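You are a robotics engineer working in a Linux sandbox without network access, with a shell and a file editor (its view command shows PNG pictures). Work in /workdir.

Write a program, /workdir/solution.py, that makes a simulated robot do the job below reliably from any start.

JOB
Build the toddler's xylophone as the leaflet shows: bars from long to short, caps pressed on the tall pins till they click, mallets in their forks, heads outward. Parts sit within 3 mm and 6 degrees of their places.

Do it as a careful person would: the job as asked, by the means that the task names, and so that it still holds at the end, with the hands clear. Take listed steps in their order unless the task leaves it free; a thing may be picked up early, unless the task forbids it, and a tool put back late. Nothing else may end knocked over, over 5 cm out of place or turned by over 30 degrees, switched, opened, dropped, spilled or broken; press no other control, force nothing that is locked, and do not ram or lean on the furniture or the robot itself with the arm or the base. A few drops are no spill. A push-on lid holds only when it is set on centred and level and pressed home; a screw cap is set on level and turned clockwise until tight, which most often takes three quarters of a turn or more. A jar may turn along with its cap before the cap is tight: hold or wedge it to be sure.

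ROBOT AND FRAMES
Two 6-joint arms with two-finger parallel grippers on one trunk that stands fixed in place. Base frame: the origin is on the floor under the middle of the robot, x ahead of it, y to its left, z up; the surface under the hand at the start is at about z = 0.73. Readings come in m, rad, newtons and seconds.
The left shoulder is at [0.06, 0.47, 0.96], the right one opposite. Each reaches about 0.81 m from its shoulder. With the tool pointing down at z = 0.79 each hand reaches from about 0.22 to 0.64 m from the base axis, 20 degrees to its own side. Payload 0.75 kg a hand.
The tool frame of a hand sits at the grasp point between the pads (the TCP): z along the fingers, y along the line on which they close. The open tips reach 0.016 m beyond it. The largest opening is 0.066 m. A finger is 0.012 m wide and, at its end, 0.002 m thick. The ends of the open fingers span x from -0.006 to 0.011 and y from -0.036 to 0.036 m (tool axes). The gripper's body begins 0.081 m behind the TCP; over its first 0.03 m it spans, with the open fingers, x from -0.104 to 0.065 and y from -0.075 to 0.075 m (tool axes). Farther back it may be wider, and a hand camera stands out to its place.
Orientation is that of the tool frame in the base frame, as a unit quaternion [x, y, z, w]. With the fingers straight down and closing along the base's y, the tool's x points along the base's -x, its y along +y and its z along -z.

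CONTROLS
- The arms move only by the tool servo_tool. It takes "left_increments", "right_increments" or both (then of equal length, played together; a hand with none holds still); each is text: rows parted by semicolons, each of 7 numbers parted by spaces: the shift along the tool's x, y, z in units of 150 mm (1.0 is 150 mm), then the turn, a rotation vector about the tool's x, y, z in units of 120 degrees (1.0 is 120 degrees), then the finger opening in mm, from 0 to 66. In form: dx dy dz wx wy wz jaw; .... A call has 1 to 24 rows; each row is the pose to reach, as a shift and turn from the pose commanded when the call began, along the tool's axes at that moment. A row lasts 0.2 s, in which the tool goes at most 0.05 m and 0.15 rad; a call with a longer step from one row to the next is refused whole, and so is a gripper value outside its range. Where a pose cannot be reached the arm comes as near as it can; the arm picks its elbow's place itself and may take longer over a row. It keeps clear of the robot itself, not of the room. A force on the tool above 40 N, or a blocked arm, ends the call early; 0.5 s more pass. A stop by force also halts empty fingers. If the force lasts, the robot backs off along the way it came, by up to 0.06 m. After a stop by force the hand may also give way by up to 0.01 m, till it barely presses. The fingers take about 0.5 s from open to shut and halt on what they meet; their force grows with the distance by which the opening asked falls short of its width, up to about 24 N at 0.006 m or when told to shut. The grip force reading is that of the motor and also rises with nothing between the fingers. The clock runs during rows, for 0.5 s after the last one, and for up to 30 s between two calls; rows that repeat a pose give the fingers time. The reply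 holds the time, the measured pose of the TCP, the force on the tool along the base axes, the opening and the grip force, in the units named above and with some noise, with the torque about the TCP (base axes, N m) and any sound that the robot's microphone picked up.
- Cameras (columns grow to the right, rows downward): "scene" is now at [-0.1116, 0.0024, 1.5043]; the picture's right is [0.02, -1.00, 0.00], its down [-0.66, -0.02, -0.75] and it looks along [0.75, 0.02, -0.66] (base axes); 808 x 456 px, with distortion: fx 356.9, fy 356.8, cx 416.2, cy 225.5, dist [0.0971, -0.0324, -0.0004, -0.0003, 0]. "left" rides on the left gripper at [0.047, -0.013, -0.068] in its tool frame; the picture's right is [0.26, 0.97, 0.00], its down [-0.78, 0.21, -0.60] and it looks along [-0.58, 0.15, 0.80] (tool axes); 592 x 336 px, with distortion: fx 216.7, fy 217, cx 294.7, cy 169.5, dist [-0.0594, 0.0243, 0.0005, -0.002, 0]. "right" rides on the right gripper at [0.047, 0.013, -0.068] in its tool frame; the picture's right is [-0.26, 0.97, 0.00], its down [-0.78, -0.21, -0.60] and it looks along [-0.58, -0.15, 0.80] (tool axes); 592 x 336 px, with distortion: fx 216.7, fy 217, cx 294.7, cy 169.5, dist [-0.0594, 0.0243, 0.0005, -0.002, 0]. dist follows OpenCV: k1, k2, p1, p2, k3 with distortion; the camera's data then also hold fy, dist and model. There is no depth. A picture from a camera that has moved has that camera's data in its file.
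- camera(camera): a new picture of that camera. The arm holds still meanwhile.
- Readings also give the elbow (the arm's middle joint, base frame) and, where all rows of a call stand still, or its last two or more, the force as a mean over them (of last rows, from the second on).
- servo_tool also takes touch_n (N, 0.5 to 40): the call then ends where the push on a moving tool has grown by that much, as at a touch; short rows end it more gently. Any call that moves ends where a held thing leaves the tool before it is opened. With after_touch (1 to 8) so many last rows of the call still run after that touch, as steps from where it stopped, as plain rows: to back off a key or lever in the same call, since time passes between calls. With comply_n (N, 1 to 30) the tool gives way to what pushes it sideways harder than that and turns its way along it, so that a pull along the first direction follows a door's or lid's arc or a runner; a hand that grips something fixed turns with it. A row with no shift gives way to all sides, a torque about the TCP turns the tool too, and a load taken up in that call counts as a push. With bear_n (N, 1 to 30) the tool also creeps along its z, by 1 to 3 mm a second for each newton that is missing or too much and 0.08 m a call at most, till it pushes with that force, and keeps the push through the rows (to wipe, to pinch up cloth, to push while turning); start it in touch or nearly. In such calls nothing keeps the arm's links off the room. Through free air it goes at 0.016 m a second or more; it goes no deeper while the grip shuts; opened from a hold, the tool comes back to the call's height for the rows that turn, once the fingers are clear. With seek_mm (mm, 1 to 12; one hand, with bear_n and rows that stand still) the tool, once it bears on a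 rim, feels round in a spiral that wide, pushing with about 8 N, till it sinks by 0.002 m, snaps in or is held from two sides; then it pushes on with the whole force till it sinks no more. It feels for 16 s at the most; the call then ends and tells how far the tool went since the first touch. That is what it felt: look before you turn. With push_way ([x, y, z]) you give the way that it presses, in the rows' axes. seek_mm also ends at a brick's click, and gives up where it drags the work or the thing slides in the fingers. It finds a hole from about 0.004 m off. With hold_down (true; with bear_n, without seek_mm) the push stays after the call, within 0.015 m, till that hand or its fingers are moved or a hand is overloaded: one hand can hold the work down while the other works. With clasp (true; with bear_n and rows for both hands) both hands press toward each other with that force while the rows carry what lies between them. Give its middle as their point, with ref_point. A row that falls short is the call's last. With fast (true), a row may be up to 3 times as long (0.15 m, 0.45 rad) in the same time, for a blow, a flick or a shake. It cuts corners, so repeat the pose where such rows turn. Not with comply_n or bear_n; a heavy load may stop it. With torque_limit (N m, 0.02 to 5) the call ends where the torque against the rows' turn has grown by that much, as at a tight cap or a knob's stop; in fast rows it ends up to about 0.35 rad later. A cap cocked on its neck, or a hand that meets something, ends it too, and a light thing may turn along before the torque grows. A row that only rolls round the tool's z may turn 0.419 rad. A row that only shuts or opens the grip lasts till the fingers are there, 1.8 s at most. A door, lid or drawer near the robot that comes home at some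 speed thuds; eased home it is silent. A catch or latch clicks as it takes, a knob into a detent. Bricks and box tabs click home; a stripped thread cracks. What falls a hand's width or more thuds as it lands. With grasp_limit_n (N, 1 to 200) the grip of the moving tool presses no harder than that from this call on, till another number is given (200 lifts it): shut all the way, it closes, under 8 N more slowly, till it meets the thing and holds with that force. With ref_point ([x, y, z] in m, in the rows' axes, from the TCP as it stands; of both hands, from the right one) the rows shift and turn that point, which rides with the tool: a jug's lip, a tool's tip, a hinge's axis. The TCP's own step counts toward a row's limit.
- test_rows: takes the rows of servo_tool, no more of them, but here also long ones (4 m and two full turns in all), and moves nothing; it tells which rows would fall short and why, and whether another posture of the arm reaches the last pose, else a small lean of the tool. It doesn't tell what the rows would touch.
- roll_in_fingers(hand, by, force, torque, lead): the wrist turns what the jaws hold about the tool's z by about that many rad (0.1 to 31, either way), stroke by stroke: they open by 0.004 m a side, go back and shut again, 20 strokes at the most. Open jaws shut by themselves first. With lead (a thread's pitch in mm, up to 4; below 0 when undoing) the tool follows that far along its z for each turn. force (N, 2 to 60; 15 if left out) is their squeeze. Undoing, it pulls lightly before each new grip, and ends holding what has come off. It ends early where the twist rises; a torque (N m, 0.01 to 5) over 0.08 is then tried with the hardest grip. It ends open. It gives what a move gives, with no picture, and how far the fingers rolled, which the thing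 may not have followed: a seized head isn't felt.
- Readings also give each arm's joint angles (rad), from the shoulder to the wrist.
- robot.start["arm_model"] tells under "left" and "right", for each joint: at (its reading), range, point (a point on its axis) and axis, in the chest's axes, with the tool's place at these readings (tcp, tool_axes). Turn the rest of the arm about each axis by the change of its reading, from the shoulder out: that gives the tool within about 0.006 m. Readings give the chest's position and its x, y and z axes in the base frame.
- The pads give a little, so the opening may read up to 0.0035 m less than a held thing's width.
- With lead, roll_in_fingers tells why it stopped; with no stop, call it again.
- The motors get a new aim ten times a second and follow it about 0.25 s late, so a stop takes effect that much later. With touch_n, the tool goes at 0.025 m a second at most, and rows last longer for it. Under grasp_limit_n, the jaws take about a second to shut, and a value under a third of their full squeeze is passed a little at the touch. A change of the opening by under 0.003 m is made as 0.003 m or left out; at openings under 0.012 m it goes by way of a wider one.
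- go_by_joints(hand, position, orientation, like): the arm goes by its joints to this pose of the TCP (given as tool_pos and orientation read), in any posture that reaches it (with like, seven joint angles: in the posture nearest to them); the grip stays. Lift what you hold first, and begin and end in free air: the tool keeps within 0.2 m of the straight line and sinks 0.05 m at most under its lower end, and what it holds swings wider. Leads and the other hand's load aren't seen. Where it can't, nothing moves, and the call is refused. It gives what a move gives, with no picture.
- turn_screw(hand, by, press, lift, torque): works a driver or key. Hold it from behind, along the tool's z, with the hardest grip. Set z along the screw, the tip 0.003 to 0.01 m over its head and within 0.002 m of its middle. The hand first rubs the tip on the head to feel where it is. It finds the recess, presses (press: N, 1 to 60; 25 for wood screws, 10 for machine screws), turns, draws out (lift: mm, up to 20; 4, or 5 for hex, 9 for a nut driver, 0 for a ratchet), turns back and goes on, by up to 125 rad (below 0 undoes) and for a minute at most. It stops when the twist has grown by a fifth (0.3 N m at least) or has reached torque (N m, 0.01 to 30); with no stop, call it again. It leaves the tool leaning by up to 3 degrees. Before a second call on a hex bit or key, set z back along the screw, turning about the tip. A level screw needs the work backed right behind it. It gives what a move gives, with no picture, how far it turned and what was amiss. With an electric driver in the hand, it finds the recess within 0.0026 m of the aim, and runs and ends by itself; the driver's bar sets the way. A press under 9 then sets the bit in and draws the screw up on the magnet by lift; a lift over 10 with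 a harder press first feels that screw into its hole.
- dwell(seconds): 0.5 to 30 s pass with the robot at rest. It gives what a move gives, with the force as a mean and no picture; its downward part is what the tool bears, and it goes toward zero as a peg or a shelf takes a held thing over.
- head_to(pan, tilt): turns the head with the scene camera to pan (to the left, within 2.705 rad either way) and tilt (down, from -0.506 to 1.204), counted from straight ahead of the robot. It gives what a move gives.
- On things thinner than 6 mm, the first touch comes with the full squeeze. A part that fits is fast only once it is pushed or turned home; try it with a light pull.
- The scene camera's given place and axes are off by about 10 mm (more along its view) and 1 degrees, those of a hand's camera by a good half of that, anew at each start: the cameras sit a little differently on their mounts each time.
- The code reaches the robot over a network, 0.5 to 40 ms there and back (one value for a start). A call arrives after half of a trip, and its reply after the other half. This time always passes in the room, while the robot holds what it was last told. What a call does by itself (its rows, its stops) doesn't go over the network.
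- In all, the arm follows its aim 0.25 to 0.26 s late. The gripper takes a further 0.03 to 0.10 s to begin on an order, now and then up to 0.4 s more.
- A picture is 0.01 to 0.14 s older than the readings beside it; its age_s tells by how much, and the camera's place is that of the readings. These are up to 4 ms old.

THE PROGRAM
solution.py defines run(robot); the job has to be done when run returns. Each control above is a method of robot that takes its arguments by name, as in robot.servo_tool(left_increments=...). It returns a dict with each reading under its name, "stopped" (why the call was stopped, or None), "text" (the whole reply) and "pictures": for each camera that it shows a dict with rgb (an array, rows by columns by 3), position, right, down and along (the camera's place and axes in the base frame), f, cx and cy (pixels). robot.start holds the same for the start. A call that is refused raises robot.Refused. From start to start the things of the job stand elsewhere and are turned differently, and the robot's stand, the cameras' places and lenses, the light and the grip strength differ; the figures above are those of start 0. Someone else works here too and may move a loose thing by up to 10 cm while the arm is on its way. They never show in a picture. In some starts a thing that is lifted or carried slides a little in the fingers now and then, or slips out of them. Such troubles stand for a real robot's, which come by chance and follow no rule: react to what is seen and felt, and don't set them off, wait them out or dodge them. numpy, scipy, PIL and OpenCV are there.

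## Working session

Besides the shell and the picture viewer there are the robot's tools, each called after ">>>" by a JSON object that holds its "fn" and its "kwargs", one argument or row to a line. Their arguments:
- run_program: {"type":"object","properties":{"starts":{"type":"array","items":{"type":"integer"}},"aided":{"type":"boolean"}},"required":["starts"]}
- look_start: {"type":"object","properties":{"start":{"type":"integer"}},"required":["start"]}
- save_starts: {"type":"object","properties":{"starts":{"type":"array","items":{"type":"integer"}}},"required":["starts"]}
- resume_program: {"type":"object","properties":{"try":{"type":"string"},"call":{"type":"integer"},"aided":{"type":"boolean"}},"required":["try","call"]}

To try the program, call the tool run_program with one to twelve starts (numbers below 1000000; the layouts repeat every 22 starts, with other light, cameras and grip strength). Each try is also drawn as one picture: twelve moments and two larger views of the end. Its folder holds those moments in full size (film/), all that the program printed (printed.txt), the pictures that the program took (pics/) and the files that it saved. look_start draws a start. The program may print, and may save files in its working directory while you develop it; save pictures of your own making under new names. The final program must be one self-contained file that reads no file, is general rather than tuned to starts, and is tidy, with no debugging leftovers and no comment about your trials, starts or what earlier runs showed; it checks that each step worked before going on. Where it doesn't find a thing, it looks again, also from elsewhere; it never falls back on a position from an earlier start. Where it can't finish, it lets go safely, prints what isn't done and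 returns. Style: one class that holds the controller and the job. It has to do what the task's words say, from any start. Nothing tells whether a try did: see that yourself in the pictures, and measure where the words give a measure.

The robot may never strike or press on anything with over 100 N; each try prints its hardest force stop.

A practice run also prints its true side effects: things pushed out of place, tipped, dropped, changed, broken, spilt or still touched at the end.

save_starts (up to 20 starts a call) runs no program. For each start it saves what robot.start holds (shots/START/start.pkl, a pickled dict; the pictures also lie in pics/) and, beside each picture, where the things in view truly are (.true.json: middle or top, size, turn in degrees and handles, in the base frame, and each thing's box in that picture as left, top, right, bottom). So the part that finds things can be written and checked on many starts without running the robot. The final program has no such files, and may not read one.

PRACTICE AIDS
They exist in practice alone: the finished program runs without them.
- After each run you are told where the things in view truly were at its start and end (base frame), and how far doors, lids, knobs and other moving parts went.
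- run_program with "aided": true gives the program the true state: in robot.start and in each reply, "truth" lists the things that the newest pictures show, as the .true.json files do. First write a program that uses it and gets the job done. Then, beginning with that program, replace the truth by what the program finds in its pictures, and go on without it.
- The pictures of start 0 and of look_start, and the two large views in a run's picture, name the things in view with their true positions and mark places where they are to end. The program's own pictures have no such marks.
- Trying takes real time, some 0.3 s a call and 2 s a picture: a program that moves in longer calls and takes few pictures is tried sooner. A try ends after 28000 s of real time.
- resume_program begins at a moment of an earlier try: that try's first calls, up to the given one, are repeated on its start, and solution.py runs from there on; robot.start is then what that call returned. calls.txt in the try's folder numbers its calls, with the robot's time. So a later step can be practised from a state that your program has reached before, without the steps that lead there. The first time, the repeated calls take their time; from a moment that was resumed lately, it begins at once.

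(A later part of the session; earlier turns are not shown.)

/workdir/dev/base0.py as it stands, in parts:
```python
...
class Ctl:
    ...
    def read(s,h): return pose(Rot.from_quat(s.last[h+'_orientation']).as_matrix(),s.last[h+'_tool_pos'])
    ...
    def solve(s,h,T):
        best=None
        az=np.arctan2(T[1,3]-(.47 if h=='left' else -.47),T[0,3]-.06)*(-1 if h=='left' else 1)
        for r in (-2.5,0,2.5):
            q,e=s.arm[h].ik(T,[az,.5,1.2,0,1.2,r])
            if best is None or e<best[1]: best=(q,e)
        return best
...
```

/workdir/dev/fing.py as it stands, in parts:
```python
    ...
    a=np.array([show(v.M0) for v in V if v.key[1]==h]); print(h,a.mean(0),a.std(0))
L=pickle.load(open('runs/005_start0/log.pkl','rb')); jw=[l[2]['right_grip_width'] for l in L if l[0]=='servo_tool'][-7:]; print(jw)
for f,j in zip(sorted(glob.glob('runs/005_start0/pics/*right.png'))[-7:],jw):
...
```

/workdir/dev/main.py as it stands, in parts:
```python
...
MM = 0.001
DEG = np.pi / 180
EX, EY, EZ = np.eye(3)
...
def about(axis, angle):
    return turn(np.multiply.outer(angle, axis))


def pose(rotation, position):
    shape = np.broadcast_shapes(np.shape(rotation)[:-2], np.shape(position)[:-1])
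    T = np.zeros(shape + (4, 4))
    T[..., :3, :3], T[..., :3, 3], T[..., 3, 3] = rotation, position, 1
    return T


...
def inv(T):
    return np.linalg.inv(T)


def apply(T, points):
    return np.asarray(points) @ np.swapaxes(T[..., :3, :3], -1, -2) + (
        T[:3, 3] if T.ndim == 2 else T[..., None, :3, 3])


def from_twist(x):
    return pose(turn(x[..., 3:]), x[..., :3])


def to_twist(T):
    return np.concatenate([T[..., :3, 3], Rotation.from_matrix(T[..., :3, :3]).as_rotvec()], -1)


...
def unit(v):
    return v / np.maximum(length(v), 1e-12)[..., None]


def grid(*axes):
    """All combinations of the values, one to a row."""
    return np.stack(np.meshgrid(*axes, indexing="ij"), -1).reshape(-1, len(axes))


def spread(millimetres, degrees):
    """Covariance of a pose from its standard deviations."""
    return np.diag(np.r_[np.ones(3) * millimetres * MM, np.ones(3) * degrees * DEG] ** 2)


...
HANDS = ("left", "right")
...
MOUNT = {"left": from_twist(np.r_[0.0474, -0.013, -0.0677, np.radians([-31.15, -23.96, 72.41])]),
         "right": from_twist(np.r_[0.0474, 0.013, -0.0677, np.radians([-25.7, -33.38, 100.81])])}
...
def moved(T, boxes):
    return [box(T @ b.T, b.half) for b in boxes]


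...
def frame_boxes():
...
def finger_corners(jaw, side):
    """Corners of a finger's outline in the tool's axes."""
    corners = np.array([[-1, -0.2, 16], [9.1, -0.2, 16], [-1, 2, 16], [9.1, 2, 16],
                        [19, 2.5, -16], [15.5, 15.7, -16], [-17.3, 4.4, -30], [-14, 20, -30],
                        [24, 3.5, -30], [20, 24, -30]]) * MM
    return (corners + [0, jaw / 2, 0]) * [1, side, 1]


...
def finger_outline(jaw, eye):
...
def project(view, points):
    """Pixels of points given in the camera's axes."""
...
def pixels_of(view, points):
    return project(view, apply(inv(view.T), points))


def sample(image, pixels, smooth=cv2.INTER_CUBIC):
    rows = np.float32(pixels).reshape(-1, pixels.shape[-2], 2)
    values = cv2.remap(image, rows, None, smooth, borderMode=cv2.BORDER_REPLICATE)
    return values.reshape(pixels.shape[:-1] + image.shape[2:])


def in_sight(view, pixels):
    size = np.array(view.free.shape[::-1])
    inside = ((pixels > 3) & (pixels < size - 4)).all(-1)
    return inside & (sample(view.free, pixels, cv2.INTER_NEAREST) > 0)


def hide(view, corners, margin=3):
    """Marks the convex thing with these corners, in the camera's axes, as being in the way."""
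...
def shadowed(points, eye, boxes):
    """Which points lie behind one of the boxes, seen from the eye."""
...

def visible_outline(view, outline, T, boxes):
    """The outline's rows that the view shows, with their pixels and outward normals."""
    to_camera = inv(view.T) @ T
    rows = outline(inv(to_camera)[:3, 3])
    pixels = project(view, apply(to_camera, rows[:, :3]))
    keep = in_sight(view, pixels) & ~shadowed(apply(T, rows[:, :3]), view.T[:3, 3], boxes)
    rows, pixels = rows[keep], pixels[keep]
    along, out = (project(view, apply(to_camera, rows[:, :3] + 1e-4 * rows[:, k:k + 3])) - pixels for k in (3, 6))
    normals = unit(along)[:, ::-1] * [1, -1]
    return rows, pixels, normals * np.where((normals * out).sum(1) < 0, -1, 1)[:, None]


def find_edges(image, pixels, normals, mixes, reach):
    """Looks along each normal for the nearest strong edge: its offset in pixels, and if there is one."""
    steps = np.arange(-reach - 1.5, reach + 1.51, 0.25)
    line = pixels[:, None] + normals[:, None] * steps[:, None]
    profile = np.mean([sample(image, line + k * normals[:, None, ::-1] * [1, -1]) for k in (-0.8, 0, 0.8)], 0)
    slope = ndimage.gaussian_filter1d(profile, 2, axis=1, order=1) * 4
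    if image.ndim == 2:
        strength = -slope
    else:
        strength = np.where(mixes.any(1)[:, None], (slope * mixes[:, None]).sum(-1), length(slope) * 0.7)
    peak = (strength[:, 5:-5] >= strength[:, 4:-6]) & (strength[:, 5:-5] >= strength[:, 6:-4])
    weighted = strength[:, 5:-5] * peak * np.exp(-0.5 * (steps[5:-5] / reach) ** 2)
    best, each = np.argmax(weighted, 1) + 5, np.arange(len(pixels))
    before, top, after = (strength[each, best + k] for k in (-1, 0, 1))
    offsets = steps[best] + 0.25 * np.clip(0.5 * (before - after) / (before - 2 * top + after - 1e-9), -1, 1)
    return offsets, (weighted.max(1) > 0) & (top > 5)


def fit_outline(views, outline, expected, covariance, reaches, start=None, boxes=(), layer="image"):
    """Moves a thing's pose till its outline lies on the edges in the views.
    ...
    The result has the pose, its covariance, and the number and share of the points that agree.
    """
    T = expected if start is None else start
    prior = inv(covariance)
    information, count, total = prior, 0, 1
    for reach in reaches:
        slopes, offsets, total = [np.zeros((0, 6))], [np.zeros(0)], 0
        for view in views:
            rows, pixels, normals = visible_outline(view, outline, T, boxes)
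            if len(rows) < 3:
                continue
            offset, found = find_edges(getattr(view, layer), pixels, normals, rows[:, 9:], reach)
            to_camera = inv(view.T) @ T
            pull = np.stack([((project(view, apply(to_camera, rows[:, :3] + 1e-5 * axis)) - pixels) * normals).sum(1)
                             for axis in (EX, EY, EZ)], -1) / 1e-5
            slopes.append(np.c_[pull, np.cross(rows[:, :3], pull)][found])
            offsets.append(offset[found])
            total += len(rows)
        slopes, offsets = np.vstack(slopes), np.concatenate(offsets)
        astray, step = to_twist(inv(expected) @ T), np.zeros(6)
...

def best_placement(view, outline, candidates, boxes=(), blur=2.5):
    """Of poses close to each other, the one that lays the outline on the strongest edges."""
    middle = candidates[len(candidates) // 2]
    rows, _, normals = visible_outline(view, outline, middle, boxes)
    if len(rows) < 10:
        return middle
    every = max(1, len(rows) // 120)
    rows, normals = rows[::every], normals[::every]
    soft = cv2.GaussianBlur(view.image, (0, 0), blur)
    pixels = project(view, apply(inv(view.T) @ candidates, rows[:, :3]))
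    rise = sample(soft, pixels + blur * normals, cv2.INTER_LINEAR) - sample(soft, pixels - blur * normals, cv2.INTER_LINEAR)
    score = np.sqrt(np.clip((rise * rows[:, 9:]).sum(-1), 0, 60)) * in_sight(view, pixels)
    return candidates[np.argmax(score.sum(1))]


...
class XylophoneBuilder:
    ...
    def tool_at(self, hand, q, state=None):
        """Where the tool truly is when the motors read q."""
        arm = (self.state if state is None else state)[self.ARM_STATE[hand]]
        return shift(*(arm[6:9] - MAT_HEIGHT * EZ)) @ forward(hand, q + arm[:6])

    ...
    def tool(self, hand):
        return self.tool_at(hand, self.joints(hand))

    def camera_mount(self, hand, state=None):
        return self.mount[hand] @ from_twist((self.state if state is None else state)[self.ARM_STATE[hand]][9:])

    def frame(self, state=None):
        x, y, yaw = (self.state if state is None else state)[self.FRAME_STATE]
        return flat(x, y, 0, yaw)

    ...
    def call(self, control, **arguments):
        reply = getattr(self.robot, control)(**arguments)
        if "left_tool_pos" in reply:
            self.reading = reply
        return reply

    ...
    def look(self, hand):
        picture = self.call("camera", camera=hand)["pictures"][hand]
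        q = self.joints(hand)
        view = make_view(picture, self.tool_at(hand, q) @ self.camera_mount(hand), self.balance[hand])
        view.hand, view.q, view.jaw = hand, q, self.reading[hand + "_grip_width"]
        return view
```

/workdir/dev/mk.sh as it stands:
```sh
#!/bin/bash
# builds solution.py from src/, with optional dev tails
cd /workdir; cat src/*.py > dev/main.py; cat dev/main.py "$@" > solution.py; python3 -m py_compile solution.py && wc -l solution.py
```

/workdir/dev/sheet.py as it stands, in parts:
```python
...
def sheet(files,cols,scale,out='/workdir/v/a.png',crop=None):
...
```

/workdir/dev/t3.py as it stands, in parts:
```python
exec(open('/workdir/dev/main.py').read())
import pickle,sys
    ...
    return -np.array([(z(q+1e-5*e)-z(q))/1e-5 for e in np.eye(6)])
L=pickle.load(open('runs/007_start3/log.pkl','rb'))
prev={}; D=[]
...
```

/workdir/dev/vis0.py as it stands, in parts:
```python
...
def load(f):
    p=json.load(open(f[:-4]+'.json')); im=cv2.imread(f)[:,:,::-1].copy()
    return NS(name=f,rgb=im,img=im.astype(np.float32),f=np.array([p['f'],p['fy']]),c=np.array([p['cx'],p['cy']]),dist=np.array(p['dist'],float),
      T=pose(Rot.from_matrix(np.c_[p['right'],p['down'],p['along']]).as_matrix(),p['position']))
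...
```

```bash
cd /workdir; python3 - <<'EOF'
import re
p='src/c_vision.py'; s=open(p).read()
a=s.index('def visible_outline'); b=s.index('def find_edges')
s=s[:a]+'''def traced(view, outline, T, boxes):
    """The outline's rows that no box hides, with their pixels and outward normals."""
    to_camera = inv(view.T) @ T
    rows = outline(inv(to_camera)[:3, 3])
    rows = rows[~shadowed(apply(T, rows[:, :3]), view.T[:3, 3], boxes)]
    pixels = project(view, apply(to_camera, rows[:, :3]))
    along, out = (project(view, apply(to_camera, rows[:, :3] + 1e-4 * rows[:, k:k + 3])) - pixels for k in (3, 6))
    normals = unit(along)[:, ::-1] * [1, -1]
    return rows, pixels, normals * np.where((normals * out).sum(1) < 0, -1, 1)[:, None]


'''+s[b:]
s=s.replace('''            rows, pixels, normals = visible_outline(view, outline, T, boxes)
            if len(rows) < 3:
                continue
''','''            rows, pixels, normals = traced(view, outline, T, boxes)
            keep = in_sight(view, pixels)
            if keep.sum() < 3:
                continue
            rows, pixels, normals = rows[keep], pixels[keep], normals[keep]
''')
a=s.index('def best_placement')
s=s[:a]+'''def best_placement(views, outline, candidates, boxes=(), blur=2.5):
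    """Of poses that are turned much alike, the one that lays the outline on the strongest edges."""
    scores = np.zeros(len(candidates))
    for view in views:
        rows, _, normals = traced(view, outline, candidates[len(candidates) // 2], boxes)
        every = max(1, len(rows) // 120)
        rows, across = rows[::every], blur * normals[::every]
        soft = cv2.GaussianBlur(view.image, (0, 0), blur)
        for first in range(0, len(candidates), 4000):
            pixels = project(view, apply(inv(view.T) @ candidates[first:first + 4000], rows[:, :3]))
            rise = sample(soft, pixels + across, cv2.INTER_LINEAR) - sample(soft, pixels - across, cv2.INTER_LINEAR)
            strength = np.sqrt(np.clip((rise * rows[:, 9:]).sum(-1), 0, 60))
            scores[first:first + 4000] += (strength * in_sight(view, pixels)).sum(1)
    return candidates[np.argmax(scores)]

'''
s=s.replace('''    rows = np.float32(pixels).reshape(-1, pixels.shape[-2], 2)
''','''    if not pixels.size:
        return np.zeros(pixels.shape[:-1] + image.shape[2:], image.dtype)
    rows = np.float32(pixels).reshape(-1, pixels.shape[-2], 2)
''')
open(p,'w').write(s)
p='src/d_control.py'; s=open(p).read()
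s=s.replace("return self.mount[hand] @ from_twist((self.state if state is None else state)[self.ARM_STATE[hand]][9:])","return from_twist((self.state if state is None else state)[self.ARM_STATE[hand]][9:]) @ self.mount[hand]")
s+='''    def cover_fingers(self, view):
        for side in (1, -1):
            hide(view, apply(inv(self.camera_mount(view.hand)), finger_corners(view.jaw, side)))

    def find_mount(self, views):
        """Measures where a camera sits on its hand from the outline of the fingers."""
        hand = views[0].hand
        views = [SimpleNamespace(**{**vars(view), "T": MOUNT[hand], "free": np.ones_like(view.free)}) for view in views]
        steps = np.arange(-16.5, 17, 1.5) * MM

        def outline(eye):
            return finger_outline(views[0].jaw, eye)

        start = best_placement(views, outline, pose(np.eye(3), grid(steps, steps, steps)), blur=2)
        fit = fit_outline(views, outline, np.eye(4), spread(5, 0.35), (5, 4, 3, 2, 1.5, 1.5), start)
        self.mount[hand] = inv(fit.T) @ MOUNT[hand]
        return fit

    def sight_frame(self, view, search=False):
        """Fits the frame in a view and refines the estimates by it. Tells whether the frame was found."""
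        hand, arm = view.hand, self.ARM_STATE[view.hand]

        def camera(state):
            return self.tool_at(hand, view.q, state) @ self.camera_mount(hand, state)

        view.T, frame = camera(self.state), self.frame()
        slopes = np.array([to_twist(inv(frame) @ view.T @ inv(camera(state)) @ self.frame(state))
                           for state in self.state + 1e-6 * np.eye(33)]).T / 1e-6
        play = slopes[:, arm][:, 9:] @ spread(0.4, 0.15) @ slopes[:, arm][:, 9:].T
        boxes = self.view_blockers()
        reaches, start, loosened = (4, 3, 2, 1.5), frame, self.doubt.copy()
        loosened[self.FRAME_STATE, self.FRAME_STATE] += np.diag((self.FRAME_DOUBT * (1 if search else 0.1)) ** 2)
        if search:
            steps = np.arange(-0.12, 0.121, 0.004)
            moves = grid(steps, steps, np.arange(-15, 16, 3) * DEG)
            start = best_placement([view], frame_outline, frame @ pose(about(EZ, moves[:, 2]), moves * [1, 1, 0]))
            reaches = (8, 6, 5, 4, 3, 2, 1.5)
        carried = moved(start @ inv(frame), boxes)
        covariance = slopes @ loosened @ slopes.T + play
        fit = fit_outline([view], frame_outline, frame, covariance, reaches, start, carried)
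        view.fit = fit
        if fit.share < 0.45 or fit.count < 40:
            return False
        surprise = to_twist(inv(frame) @ fit.T)
        settled = slopes @ self.doubt @ slopes.T + play
        view.chi = surprise @ np.linalg.solve(settled + fit.covariance, surprise)
        if surprise @ np.linalg.solve(settled + fit.covariance, surprise) < 25:
            covariance = settled
            fit = fit_outline([view], frame_outline, frame, covariance, (1.5,), fit.T, carried)
        else:
            self.doubt = loosened
        gain = self.doubt @ slopes.T @ inv(covariance)
        self.state = self.state + gain @ to_twist(inv(frame) @ fit.T)
        self.doubt = self.doubt - gain @ (covariance - fit.covariance) @ gain.T
        view.T = self.frame() @ inv(fit.T) @ view.T
        return True

    def view_blockers(self):
        return moved(self.frame(), frame_boxes()[1:])
'''
open(p,'w').write(s)
EOF
dev/mk.sh
cat > dev/off.py <<'EOF'
exec(open('/workdir/dev/main.py').read())
import pickle,sys,time,glob,json
sys.path.insert(0,'/workdir/dev'); from sheet import sheet
np.set_printoptions(linewidth=220,suppress=True,precision=1)
def show(T): x=to_twist(T); return np.r_[x[:3]*1000,np.degrees(x[3:])]
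def replay(run):
    L=pickle.load(open(run+'/log.pkl','rb')); s=XylophoneBuilder(SimpleNamespace(start=L[0][2])); V=[]
    for i,l in enumerate(L):
        if 'left_tool_pos' in l[2]: s.reading=l[2]
        if l[0]=='camera' and l[1]['camera']!='scene':
            s.robot.camera=lambda camera:l[2]; v=s.look(l[1]['camera']); v.n=i+1; V.append(v)
    return s,V
def draw(v,outs,k=2,boxes=()):
    im=cv2.resize(np.uint8(np.clip(v.image[:,:,::-1],0,255)),None,fx=k,fy=k,interpolation=cv2.INTER_CUBIC)
    c,_=cv2.findContours(cv2.resize(v.free,None,fx=k,fy=k,interpolation=0),cv2.RETR_LIST,cv2.CHAIN_APPROX_NONE); cv2.drawContours(im,c,-1,(255,0,255),1)
    for o,T in outs:
        r,p,n=traced(v,o,T,boxes)
        for u in p[in_sight(v,p)]: cv2.circle(im,tuple(np.int32(np.round(((u+.5)*k-.5)*16))),16,(0,255,0),-1,cv2.LINE_AA,4)
    cv2.putText(im,str(getattr(v,'n','')),(4,16),0,.6,(0,255,255),1)
    return im
EOF
cat > dev/t4.py <<'EOF'
exec(open('/workdir/dev/off.py').read())
s,V=replay('runs/007_start3')
s.state[30:]=[.52,0,0]
for h in HANDS:
    vs=[v for v in V if v.hand==h]
    for sel in (vs[:1],vs[5:6],vs[5:8],vs[:3]):
        t=time.time(); f=s.find_mount(sel); print(h,show(inv(MOUNT[h])@s.mount[h]),f.count,'%.2f %.1fs'%(f.share,time.time()-t))
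for v in V: s.cover_fingers(v)
cal=[v for v in V if v.n<27 ]
for rep in range(2):
    s.doubt=np.diag(np.r_[s.ARM_DOUBT,s.ARM_DOUBT,s.FRAME_DOUBT]**2); seen=set()
    for v in (V if rep else V[:2]+V[8:10]):
        t=time.time(); T0=s.tool_at(v.hand,v.q)@s.camera_mount(v.hand); ok=s.sight_frame(v,search=rep==0); seen.add(v.hand)
        T1=s.tool_at(v.hand,v.q)@s.camera_mount(v.hand)
        print(v.n,v.hand,ok,v.fit.count,'%.2f chi %.1f'%(v.fit.share,getattr(v,'chi',-1)),'pre',show(inv(T0)@v.T),'post',show(inv(T1)@v.T),'F',s.state[30:]*[1000,1000,57.3],'%.1fs'%(time.time()-t)); v.F=s.frame()
for h in HANDS: a=s.state[s.ARM_STATE[h]]; print(h,np.degrees(a[:6]),a[6:12]*1000,np.degrees(a[12:]))
sheet([draw(v,[(frame_outline,v.F)],1,moved(v.F,frame_boxes()[1:])) for v in V[:15]],3,1)
EOF
python3 dev/t4.py
```

```text
554 solution.py
left [-3.4 -1.1  3.  -0.2  0.   0. ] 95 0.95 0.2s
left [-3.6 -1.1  2.9 -0.2  0.1 -0. ] 96 0.96 0.2s
left [-3.5 -1.2  3.  -0.3  0.   0. ] 259 0.86 0.5s
left [-3.4 -1.2  3.  -0.3 -0.   0. ] 282 0.94 0.5s
right [-3.1 -0.7 -2.7 -0.3 -0.5  0.1] 85 0.85 0.2s
right [-3.  -0.7 -2.9 -0.3 -0.6  0.2] 92 0.92 0.2s
right [-2.9 -0.9 -2.7 -0.4 -0.6  0.2] 279 0.93 0.5s
right [-2.9 -0.9 -2.7 -0.4 -0.6  0.2] 266 0.89 0.5s
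7 left True 391 0.84 chi 0.9 pre [-3.9  2.   5.  -2.1 -0.2 -1.5] post [-0.1 -0.1  0.1  0.  -0.  -0. ] F [509.    8.5  -0.5] 0.8s
9 left True 327 0.73 chi 5.7 pre [ 1.6 -1.5  0.5 -0.7 -0.1  1. ] post [ 0.2 -0.4  0.2 -0.2 -0.   0. ] F [507.6   7.6  -1.7] 0.8s
25 right True 285 0.81 chi 4.8 pre [-6.6  7.2  0.4  3.3  1.  -0.9] post [ 0.5 -0.2  0.5  0.   0.   0.1] F [514.3  12.9   0.2] 0.7s
27 right True 359 0.73 chi 6.4 pre [-0.1 -4.1  0.9 -0.4  0.  -0.4] post [ 0.2 -0.3  0.1 -0.1  0.   0. ] F [515.8  14.1   0.9] 0.8s
7 left True 382 0.85 chi 0.0 pre [ 0.3 -0.5  0.   0.3 -0.   0.1] post [-0. -0.  0.  0.  0. -0.] F [516.9  13.9   0.7] 0.0s
9 left True 322 0.74 chi 4.6 pre [-0.2 -0.1  0.  -0.6 -0.1  0.4] post [ 0.1 -0.4  0.1 -0.2  0.   0. ] F [514.9  14.2   0.2] 0.0s
11 left True 295 0.89 chi 38.9 pre [ 0.5 -0.9  0.9  0.   0.8  0.1] post [-0.2  0.1  0.3  0.1  0.1  0. ] F [510.7  12.    1.1] 0.0s
13 left True 258 0.98 chi 3.4 pre [-0.8  0.5 -0.2 -0.1 -0.1  0.1] post [ 0.3 -0.  -0.1 -0.1 -0.1  0.1] F [511.1  13.8   1.3] 0.0s
15 left True 338 0.76 chi 4.8 pre [-0.4  0.9 -0.1 -0.   0.2  0.2] post [-0.1  0.4 -0.1  0.1  0.1  0.1] F [511.6  14.3   1.5] 0.0s
18 left True 469 0.84 chi 8.3 pre [-2.7  2.3  2.1  0.   0.1 -0. ] post [-0.6 -0.1  0.5  0.   0.1 -0. ] F [511.3  16.6   1.5] 0.0s
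20 left True 75 0.46 chi 12.0 pre [-0.1 -0.3  0.2  0.2 -0.2  0.2] post [-0.  -0.   0.2  0.2 -0.2  0.2] F [511.6  16.5   1.5] 0.0s
22 left True 118 0.98 chi 2.4 pre [ 0.1 -0.7 -1.3  0.1 -0.1  0. ] post [-0.1  0.1 -0.2  0.1 -0.1  0. ] F [512.1  16.1   1.5] 0.0s
25 right True 373 0.81 chi 0.1 pre [-2.9  2.8  0.6  0.2  0.  -0.8] post [ 0.  0.  0.  0. -0. -0.] F [513.4  17.3   1.6] 0.0s
27 right True 357 0.74 chi 2.0 pre [ 1.  -0.8 -0.3 -0.3  0.   0.1] post [ 0.1 -0.3 -0.1 -0.1  0.   0. ] F [513.   16.8   1.6] 0.1s
29 right True 263 0.79 chi 6.7 pre [-0.1  2.2  1.3 -1.1 -0.4  0.7] post [ 0.2 -0.4 -0.2 -0.2 -0.   0. ] F [510.8  14.5   1.3] 0.0s
31 right True 297 0.98 chi 5.0 pre [-0.6  0.7 -0.7 -0.   0.2  0.3] post [-0.3  0.1 -0.5 -0.   0.1  0.1] F [510.2  14.6   1.2] 0.0s
33 right True 347 0.65 chi 9.3 pre [ 2.8  2.3  0.4  0.1 -0.2  0.2] post [ 0.4 -0.3  0.5  0.1 -0.1 -0.1] F [508.2  13.1   1. ] 0.0s
36 right True 181 0.74 chi 3.8 pre [-0.6 -1.3 -1.4  0.  -0.1  0. ] post [-0.3 -0.  -0.4  0.  -0.   0. ] F [508.4  13.6   1. ] 0.0s
38 right False 57 0.40 chi -1.0 pre [-0. -0.  0. -0.  0.  0.] post [-0. -0.  0. -0.  0.  0.] F [508.4  13.6   1. ] 0.0s
40 right True 92 0.96 chi 0.5 pre [ 0.2 -1.2 -2.4  0.   0.1 -0.2] post [ 0.3  0.2 -0.3  0.   0.  -0.1] F [509.   14.4   1. ] 0.0s
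44 left True 424 0.85 chi 5.0 pre [ 0.1  1.9  0.4  0.2 -0.2 -0.2] post [-0.1  0.5  0.4  0.1 -0.1 -0.1] F [508.5  14.8   1.1] 0.1s
47 left True 416 0.84 chi 2.7 pre [ 0.   1.3  0.3  0.3 -0.  -0. ] post [-0.1  0.5  0.3  0.2 -0.  -0. ] F [508.2  15.    1.1] 0.1s
50 left True 423 0.87 chi 2.8 pre [-0.1  1.   0.2  0.3  0.   0. ] post [-0.1  0.5  0.3  0.2  0.   0. ] F [508.   15.1   1.2] 0.1s
53 left True 368 0.81 chi 54.9 pre [-0.   0.7  0.2  0.1  0.1  0.1] post [-0.1  0.3  0.2  0.1  0.1  0.1] F [512.4  16.1   2.1] 0.0s
56 left True 418 0.86 chi 1.9 pre [-0.1  0.7  0.2  0.1  0.1  0.1] post [-0.2  0.3  0.2  0.1  0.1  0.1] F [512.6  16.3   2.2] 0.0s
57 right True 230 0.79 chi 1.1 pre [-0.3 -0.  -0.2 -0.   0.1  0.1] post [-0.2  0.  -0.1 -0.   0.1  0.1] F [512.8  16.3   2.3] 0.0s
left [ 0.7 -0.7  0.7 -2.3  1.5 -0.2] [ 0.4  1.  -4.2 -0.6 -0.2 -1.2] [0.  0.1 0. ]
right [ 1.6  0.8  0.2 -3.5 -0.8  1.6] [-0.4 -1.   4.  -0.7  0.5 -0.3] [-0.2  0.2  0. ]
```

View /workdir/v/a.png

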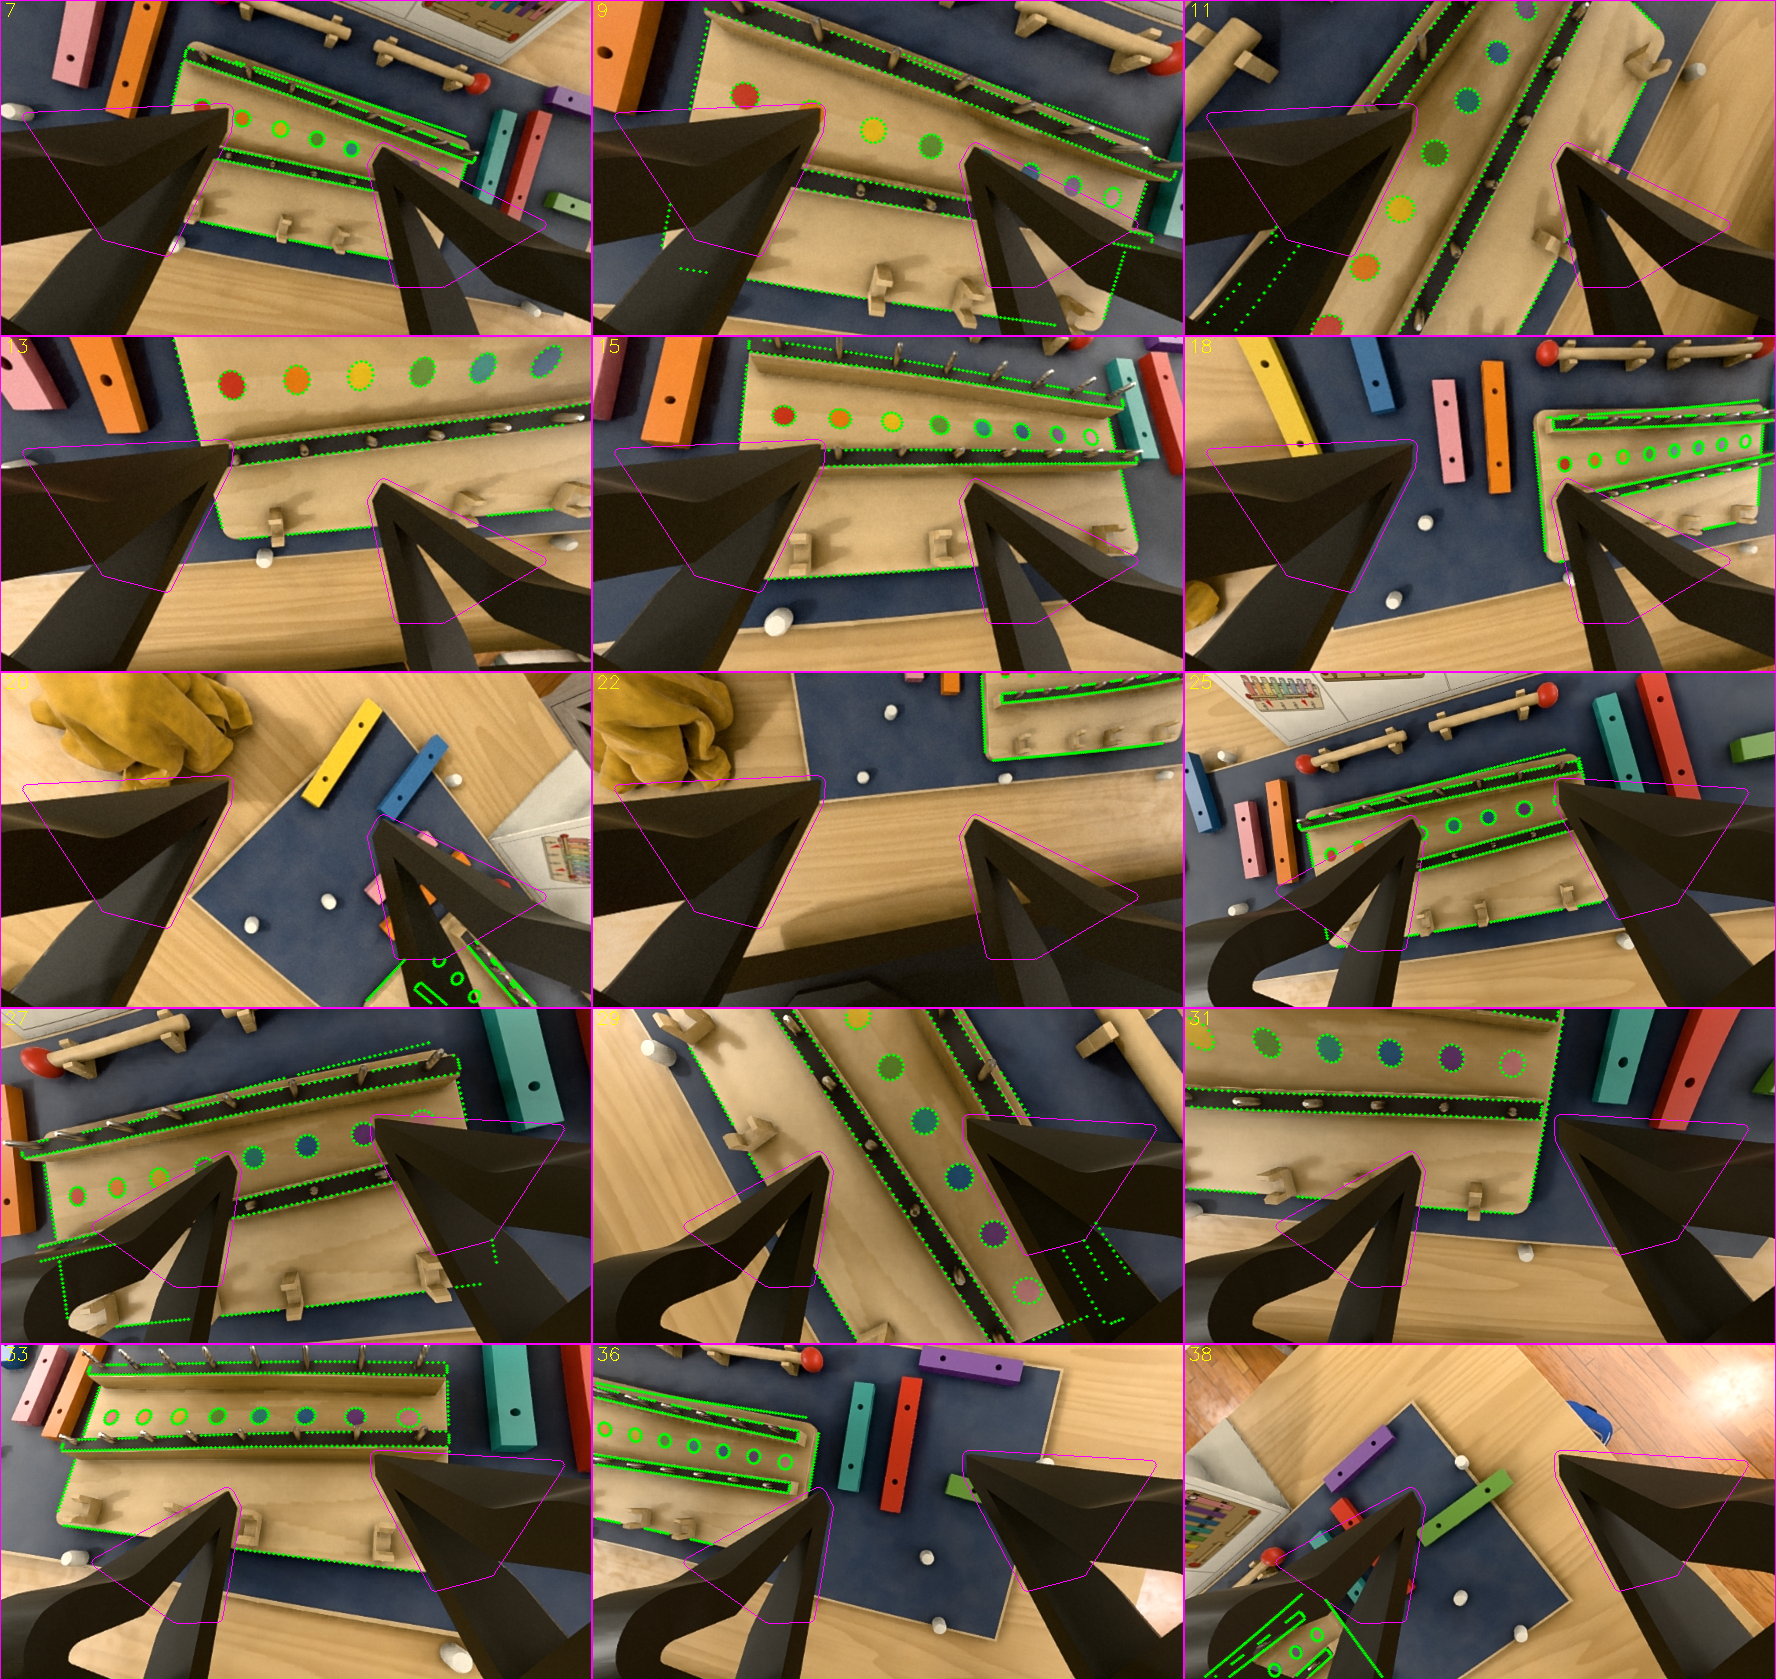

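```bash
cd /workdir; cat > dev/t5.py <<'EOF'
exec(open('/workdir/dev/off.py').read())
s,V=replay('runs/007_start3')
s.state[30:]=[.515,0.014,0]
for h in HANDS: s.find_mount([v for v in V if v.hand==h][:3])
for v in V: s.cover_fingers(v); v.free[240:]=0
for rep in range(2):
    s.doubt=np.diag(np.r_[s.ARM_DOUBT,s.ARM_DOUBT,s.FRAME_DOUBT]**2)
    for v in (V[2:19] if rep else V[:2]+V[8:10]): s.sight_frame(v,search=rep==0); v.F=s.frame()
ims=[]
for v in V:
    if v.n not in(7,9,18,25,27,36,11,29): continue
    for sx in (1,):
        X,Y=np.meshgrid(np.arange(.112,.068,-.00025),np.arange(.2,-.2,-.00025),indexing='ij')
        im=np.uint8(np.clip(sample(v.image,pixels_of(v,apply(v.F,np.stack([X,Y,X*0+.012],-1))))[:,:,::-1],0,255)).copy()
        for y in np.arange(-.18,.181,.01): cv2.circle(im,(int((.2-y)*4000),int((.112-(.093+.0435*y))*4000)),1,(0,255,0),-1)
        cv2.putText(im,str(v.n),(4,16),0,.6,(0,255,255),1); ims.append(im)
sheet(ims,1,1)
# outside views of the right gripper
L=pickle.load(open('runs/007_start3/log.pkl','rb')); out=[]
for v in V:
    if v.n in(44,47,50,53,56):
        s.sight_frame(v); s.reading=[l[2] for l in L[:v.n] if 'left_tool_pos' in l[2]][-1]
        v.T=inv(s.tool('right'))@v.T; v.rjaw=s.reading['right_grip_width']; out.append(vars(v))
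pickle.dump((out,[(vars(v),s.camera_mount(v.hand)) for v in V if v.n in(20,22,29,38,57,13)]),open('dev/grip.pkl','wb'))
EOF
python3 dev/t5.py
```

```text
(no output)
```

View /workdir/v/a.png

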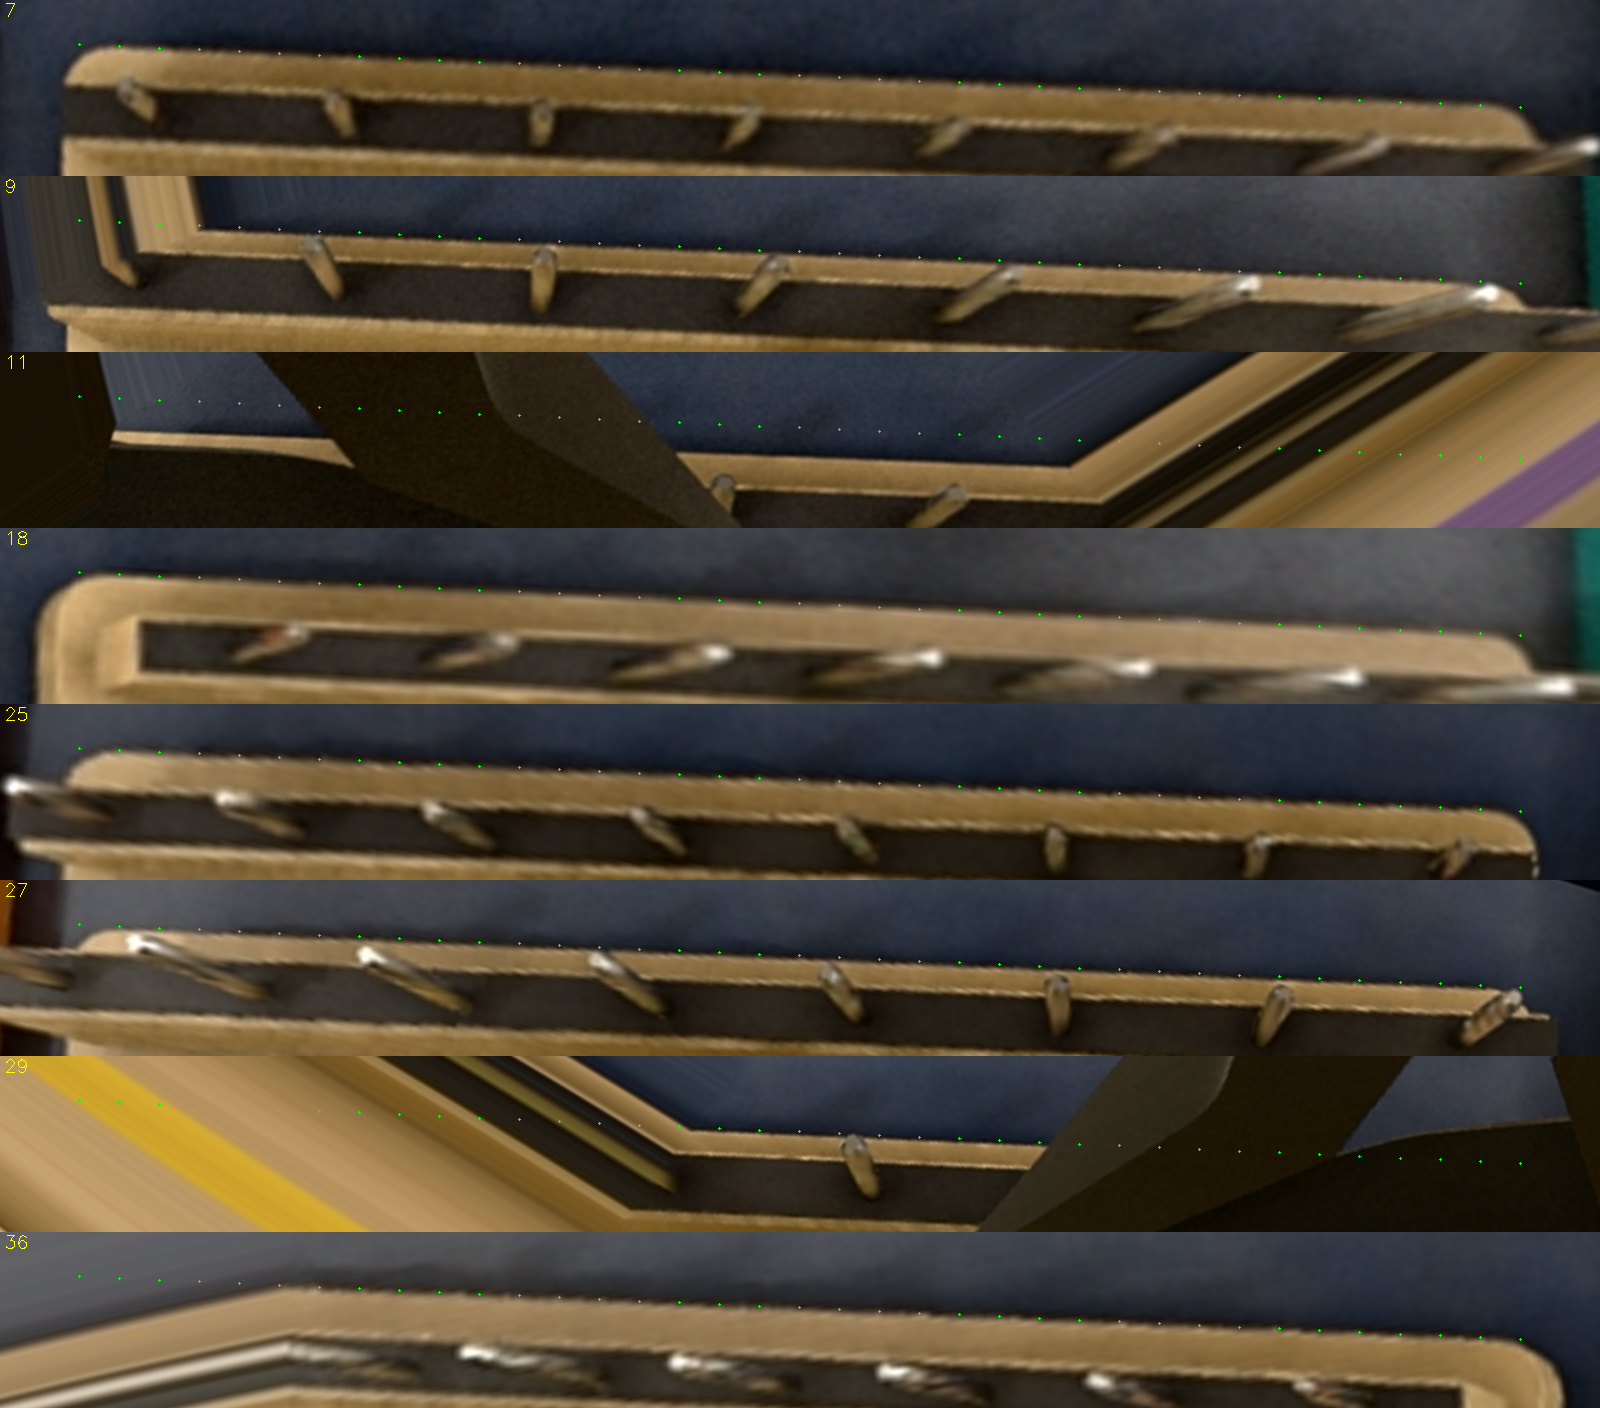

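```bash
cd /workdir; cat > dev/t6.py <<'EOF'
exec(open('/workdir/dev/off.py').read())
out,own=pickle.load(open('dev/grip.pkl','rb'))
out=[SimpleNamespace(**v) for v in out]
def parts(jaw):
    P=[]
    for s in(1,-1):
        for sec in (((16,-1,9.1,-.2,2),(-16,-12.3,19,2.5,15.7)),((-16,-12.3,19,2.5,15.7),(-45,-22,27,4,33)),((-45,-22,27,4,33),(-81,-26,27,0,38))):
            P.append(np.array([[x,s*(jaw/2/MM+y),z] for z,x0,x1,y0,y1 in sec for x in(x0,x1) for y in(y0,y1)])*MM)
    for x,y,z in (((-26,27),(-52,52),(-81,-100)),((-25,25),(-25,25),(-100,-140)),((-104,-62),(-21,21),(-81,-125)),((40,65),(0,26),(-62,-85))):
        P.append(grid(x,y,z)*MM)
    return P
E=[(a,b) for a in range(8) for b in range(a) if bin(a^b).count('1')==1]
ims=[]
for v in out:
    k=5; c=pixels_of(v,np.array([-.02,0,-.06])); x0,y0=np.int32(c-[85,75])
    im=cv2.resize(np.uint8(255*(np.clip(v.image[y0:y0+150,x0:x0+170,::-1],0,255)/255)**.5),None,fx=k,fy=k,interpolation=cv2.INTER_CUBIC); raw=im.copy()
    for P in parts(v.rjaw):
        u=np.int32((pixels_of(v,P)-[x0,y0]+.5)*k-.5)
        cv2.polylines(im,[cv2.convexHull(u)],True,(0,255,0),1)
    print(v.n,show(v.T)); ims+=[im]
sheet(ims[:4],2,1)
EOF
python3 dev/t6.py
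```

```text
44 [ 165.3 -287.5 -217.2  -54.2   36.9  127.9]
47 [  51.6 -278.  -284.8  -16.9   50.7  153.4]
50 [ 399.   -41.   -80.1   74.4  -48.3 -107.6]
53 [ -36.9 -146.5 -366.2  -16.2   13.2   84.7]
56 [ 172.9 -280.3 -223.2  -53.9   37.2  128.7]
```

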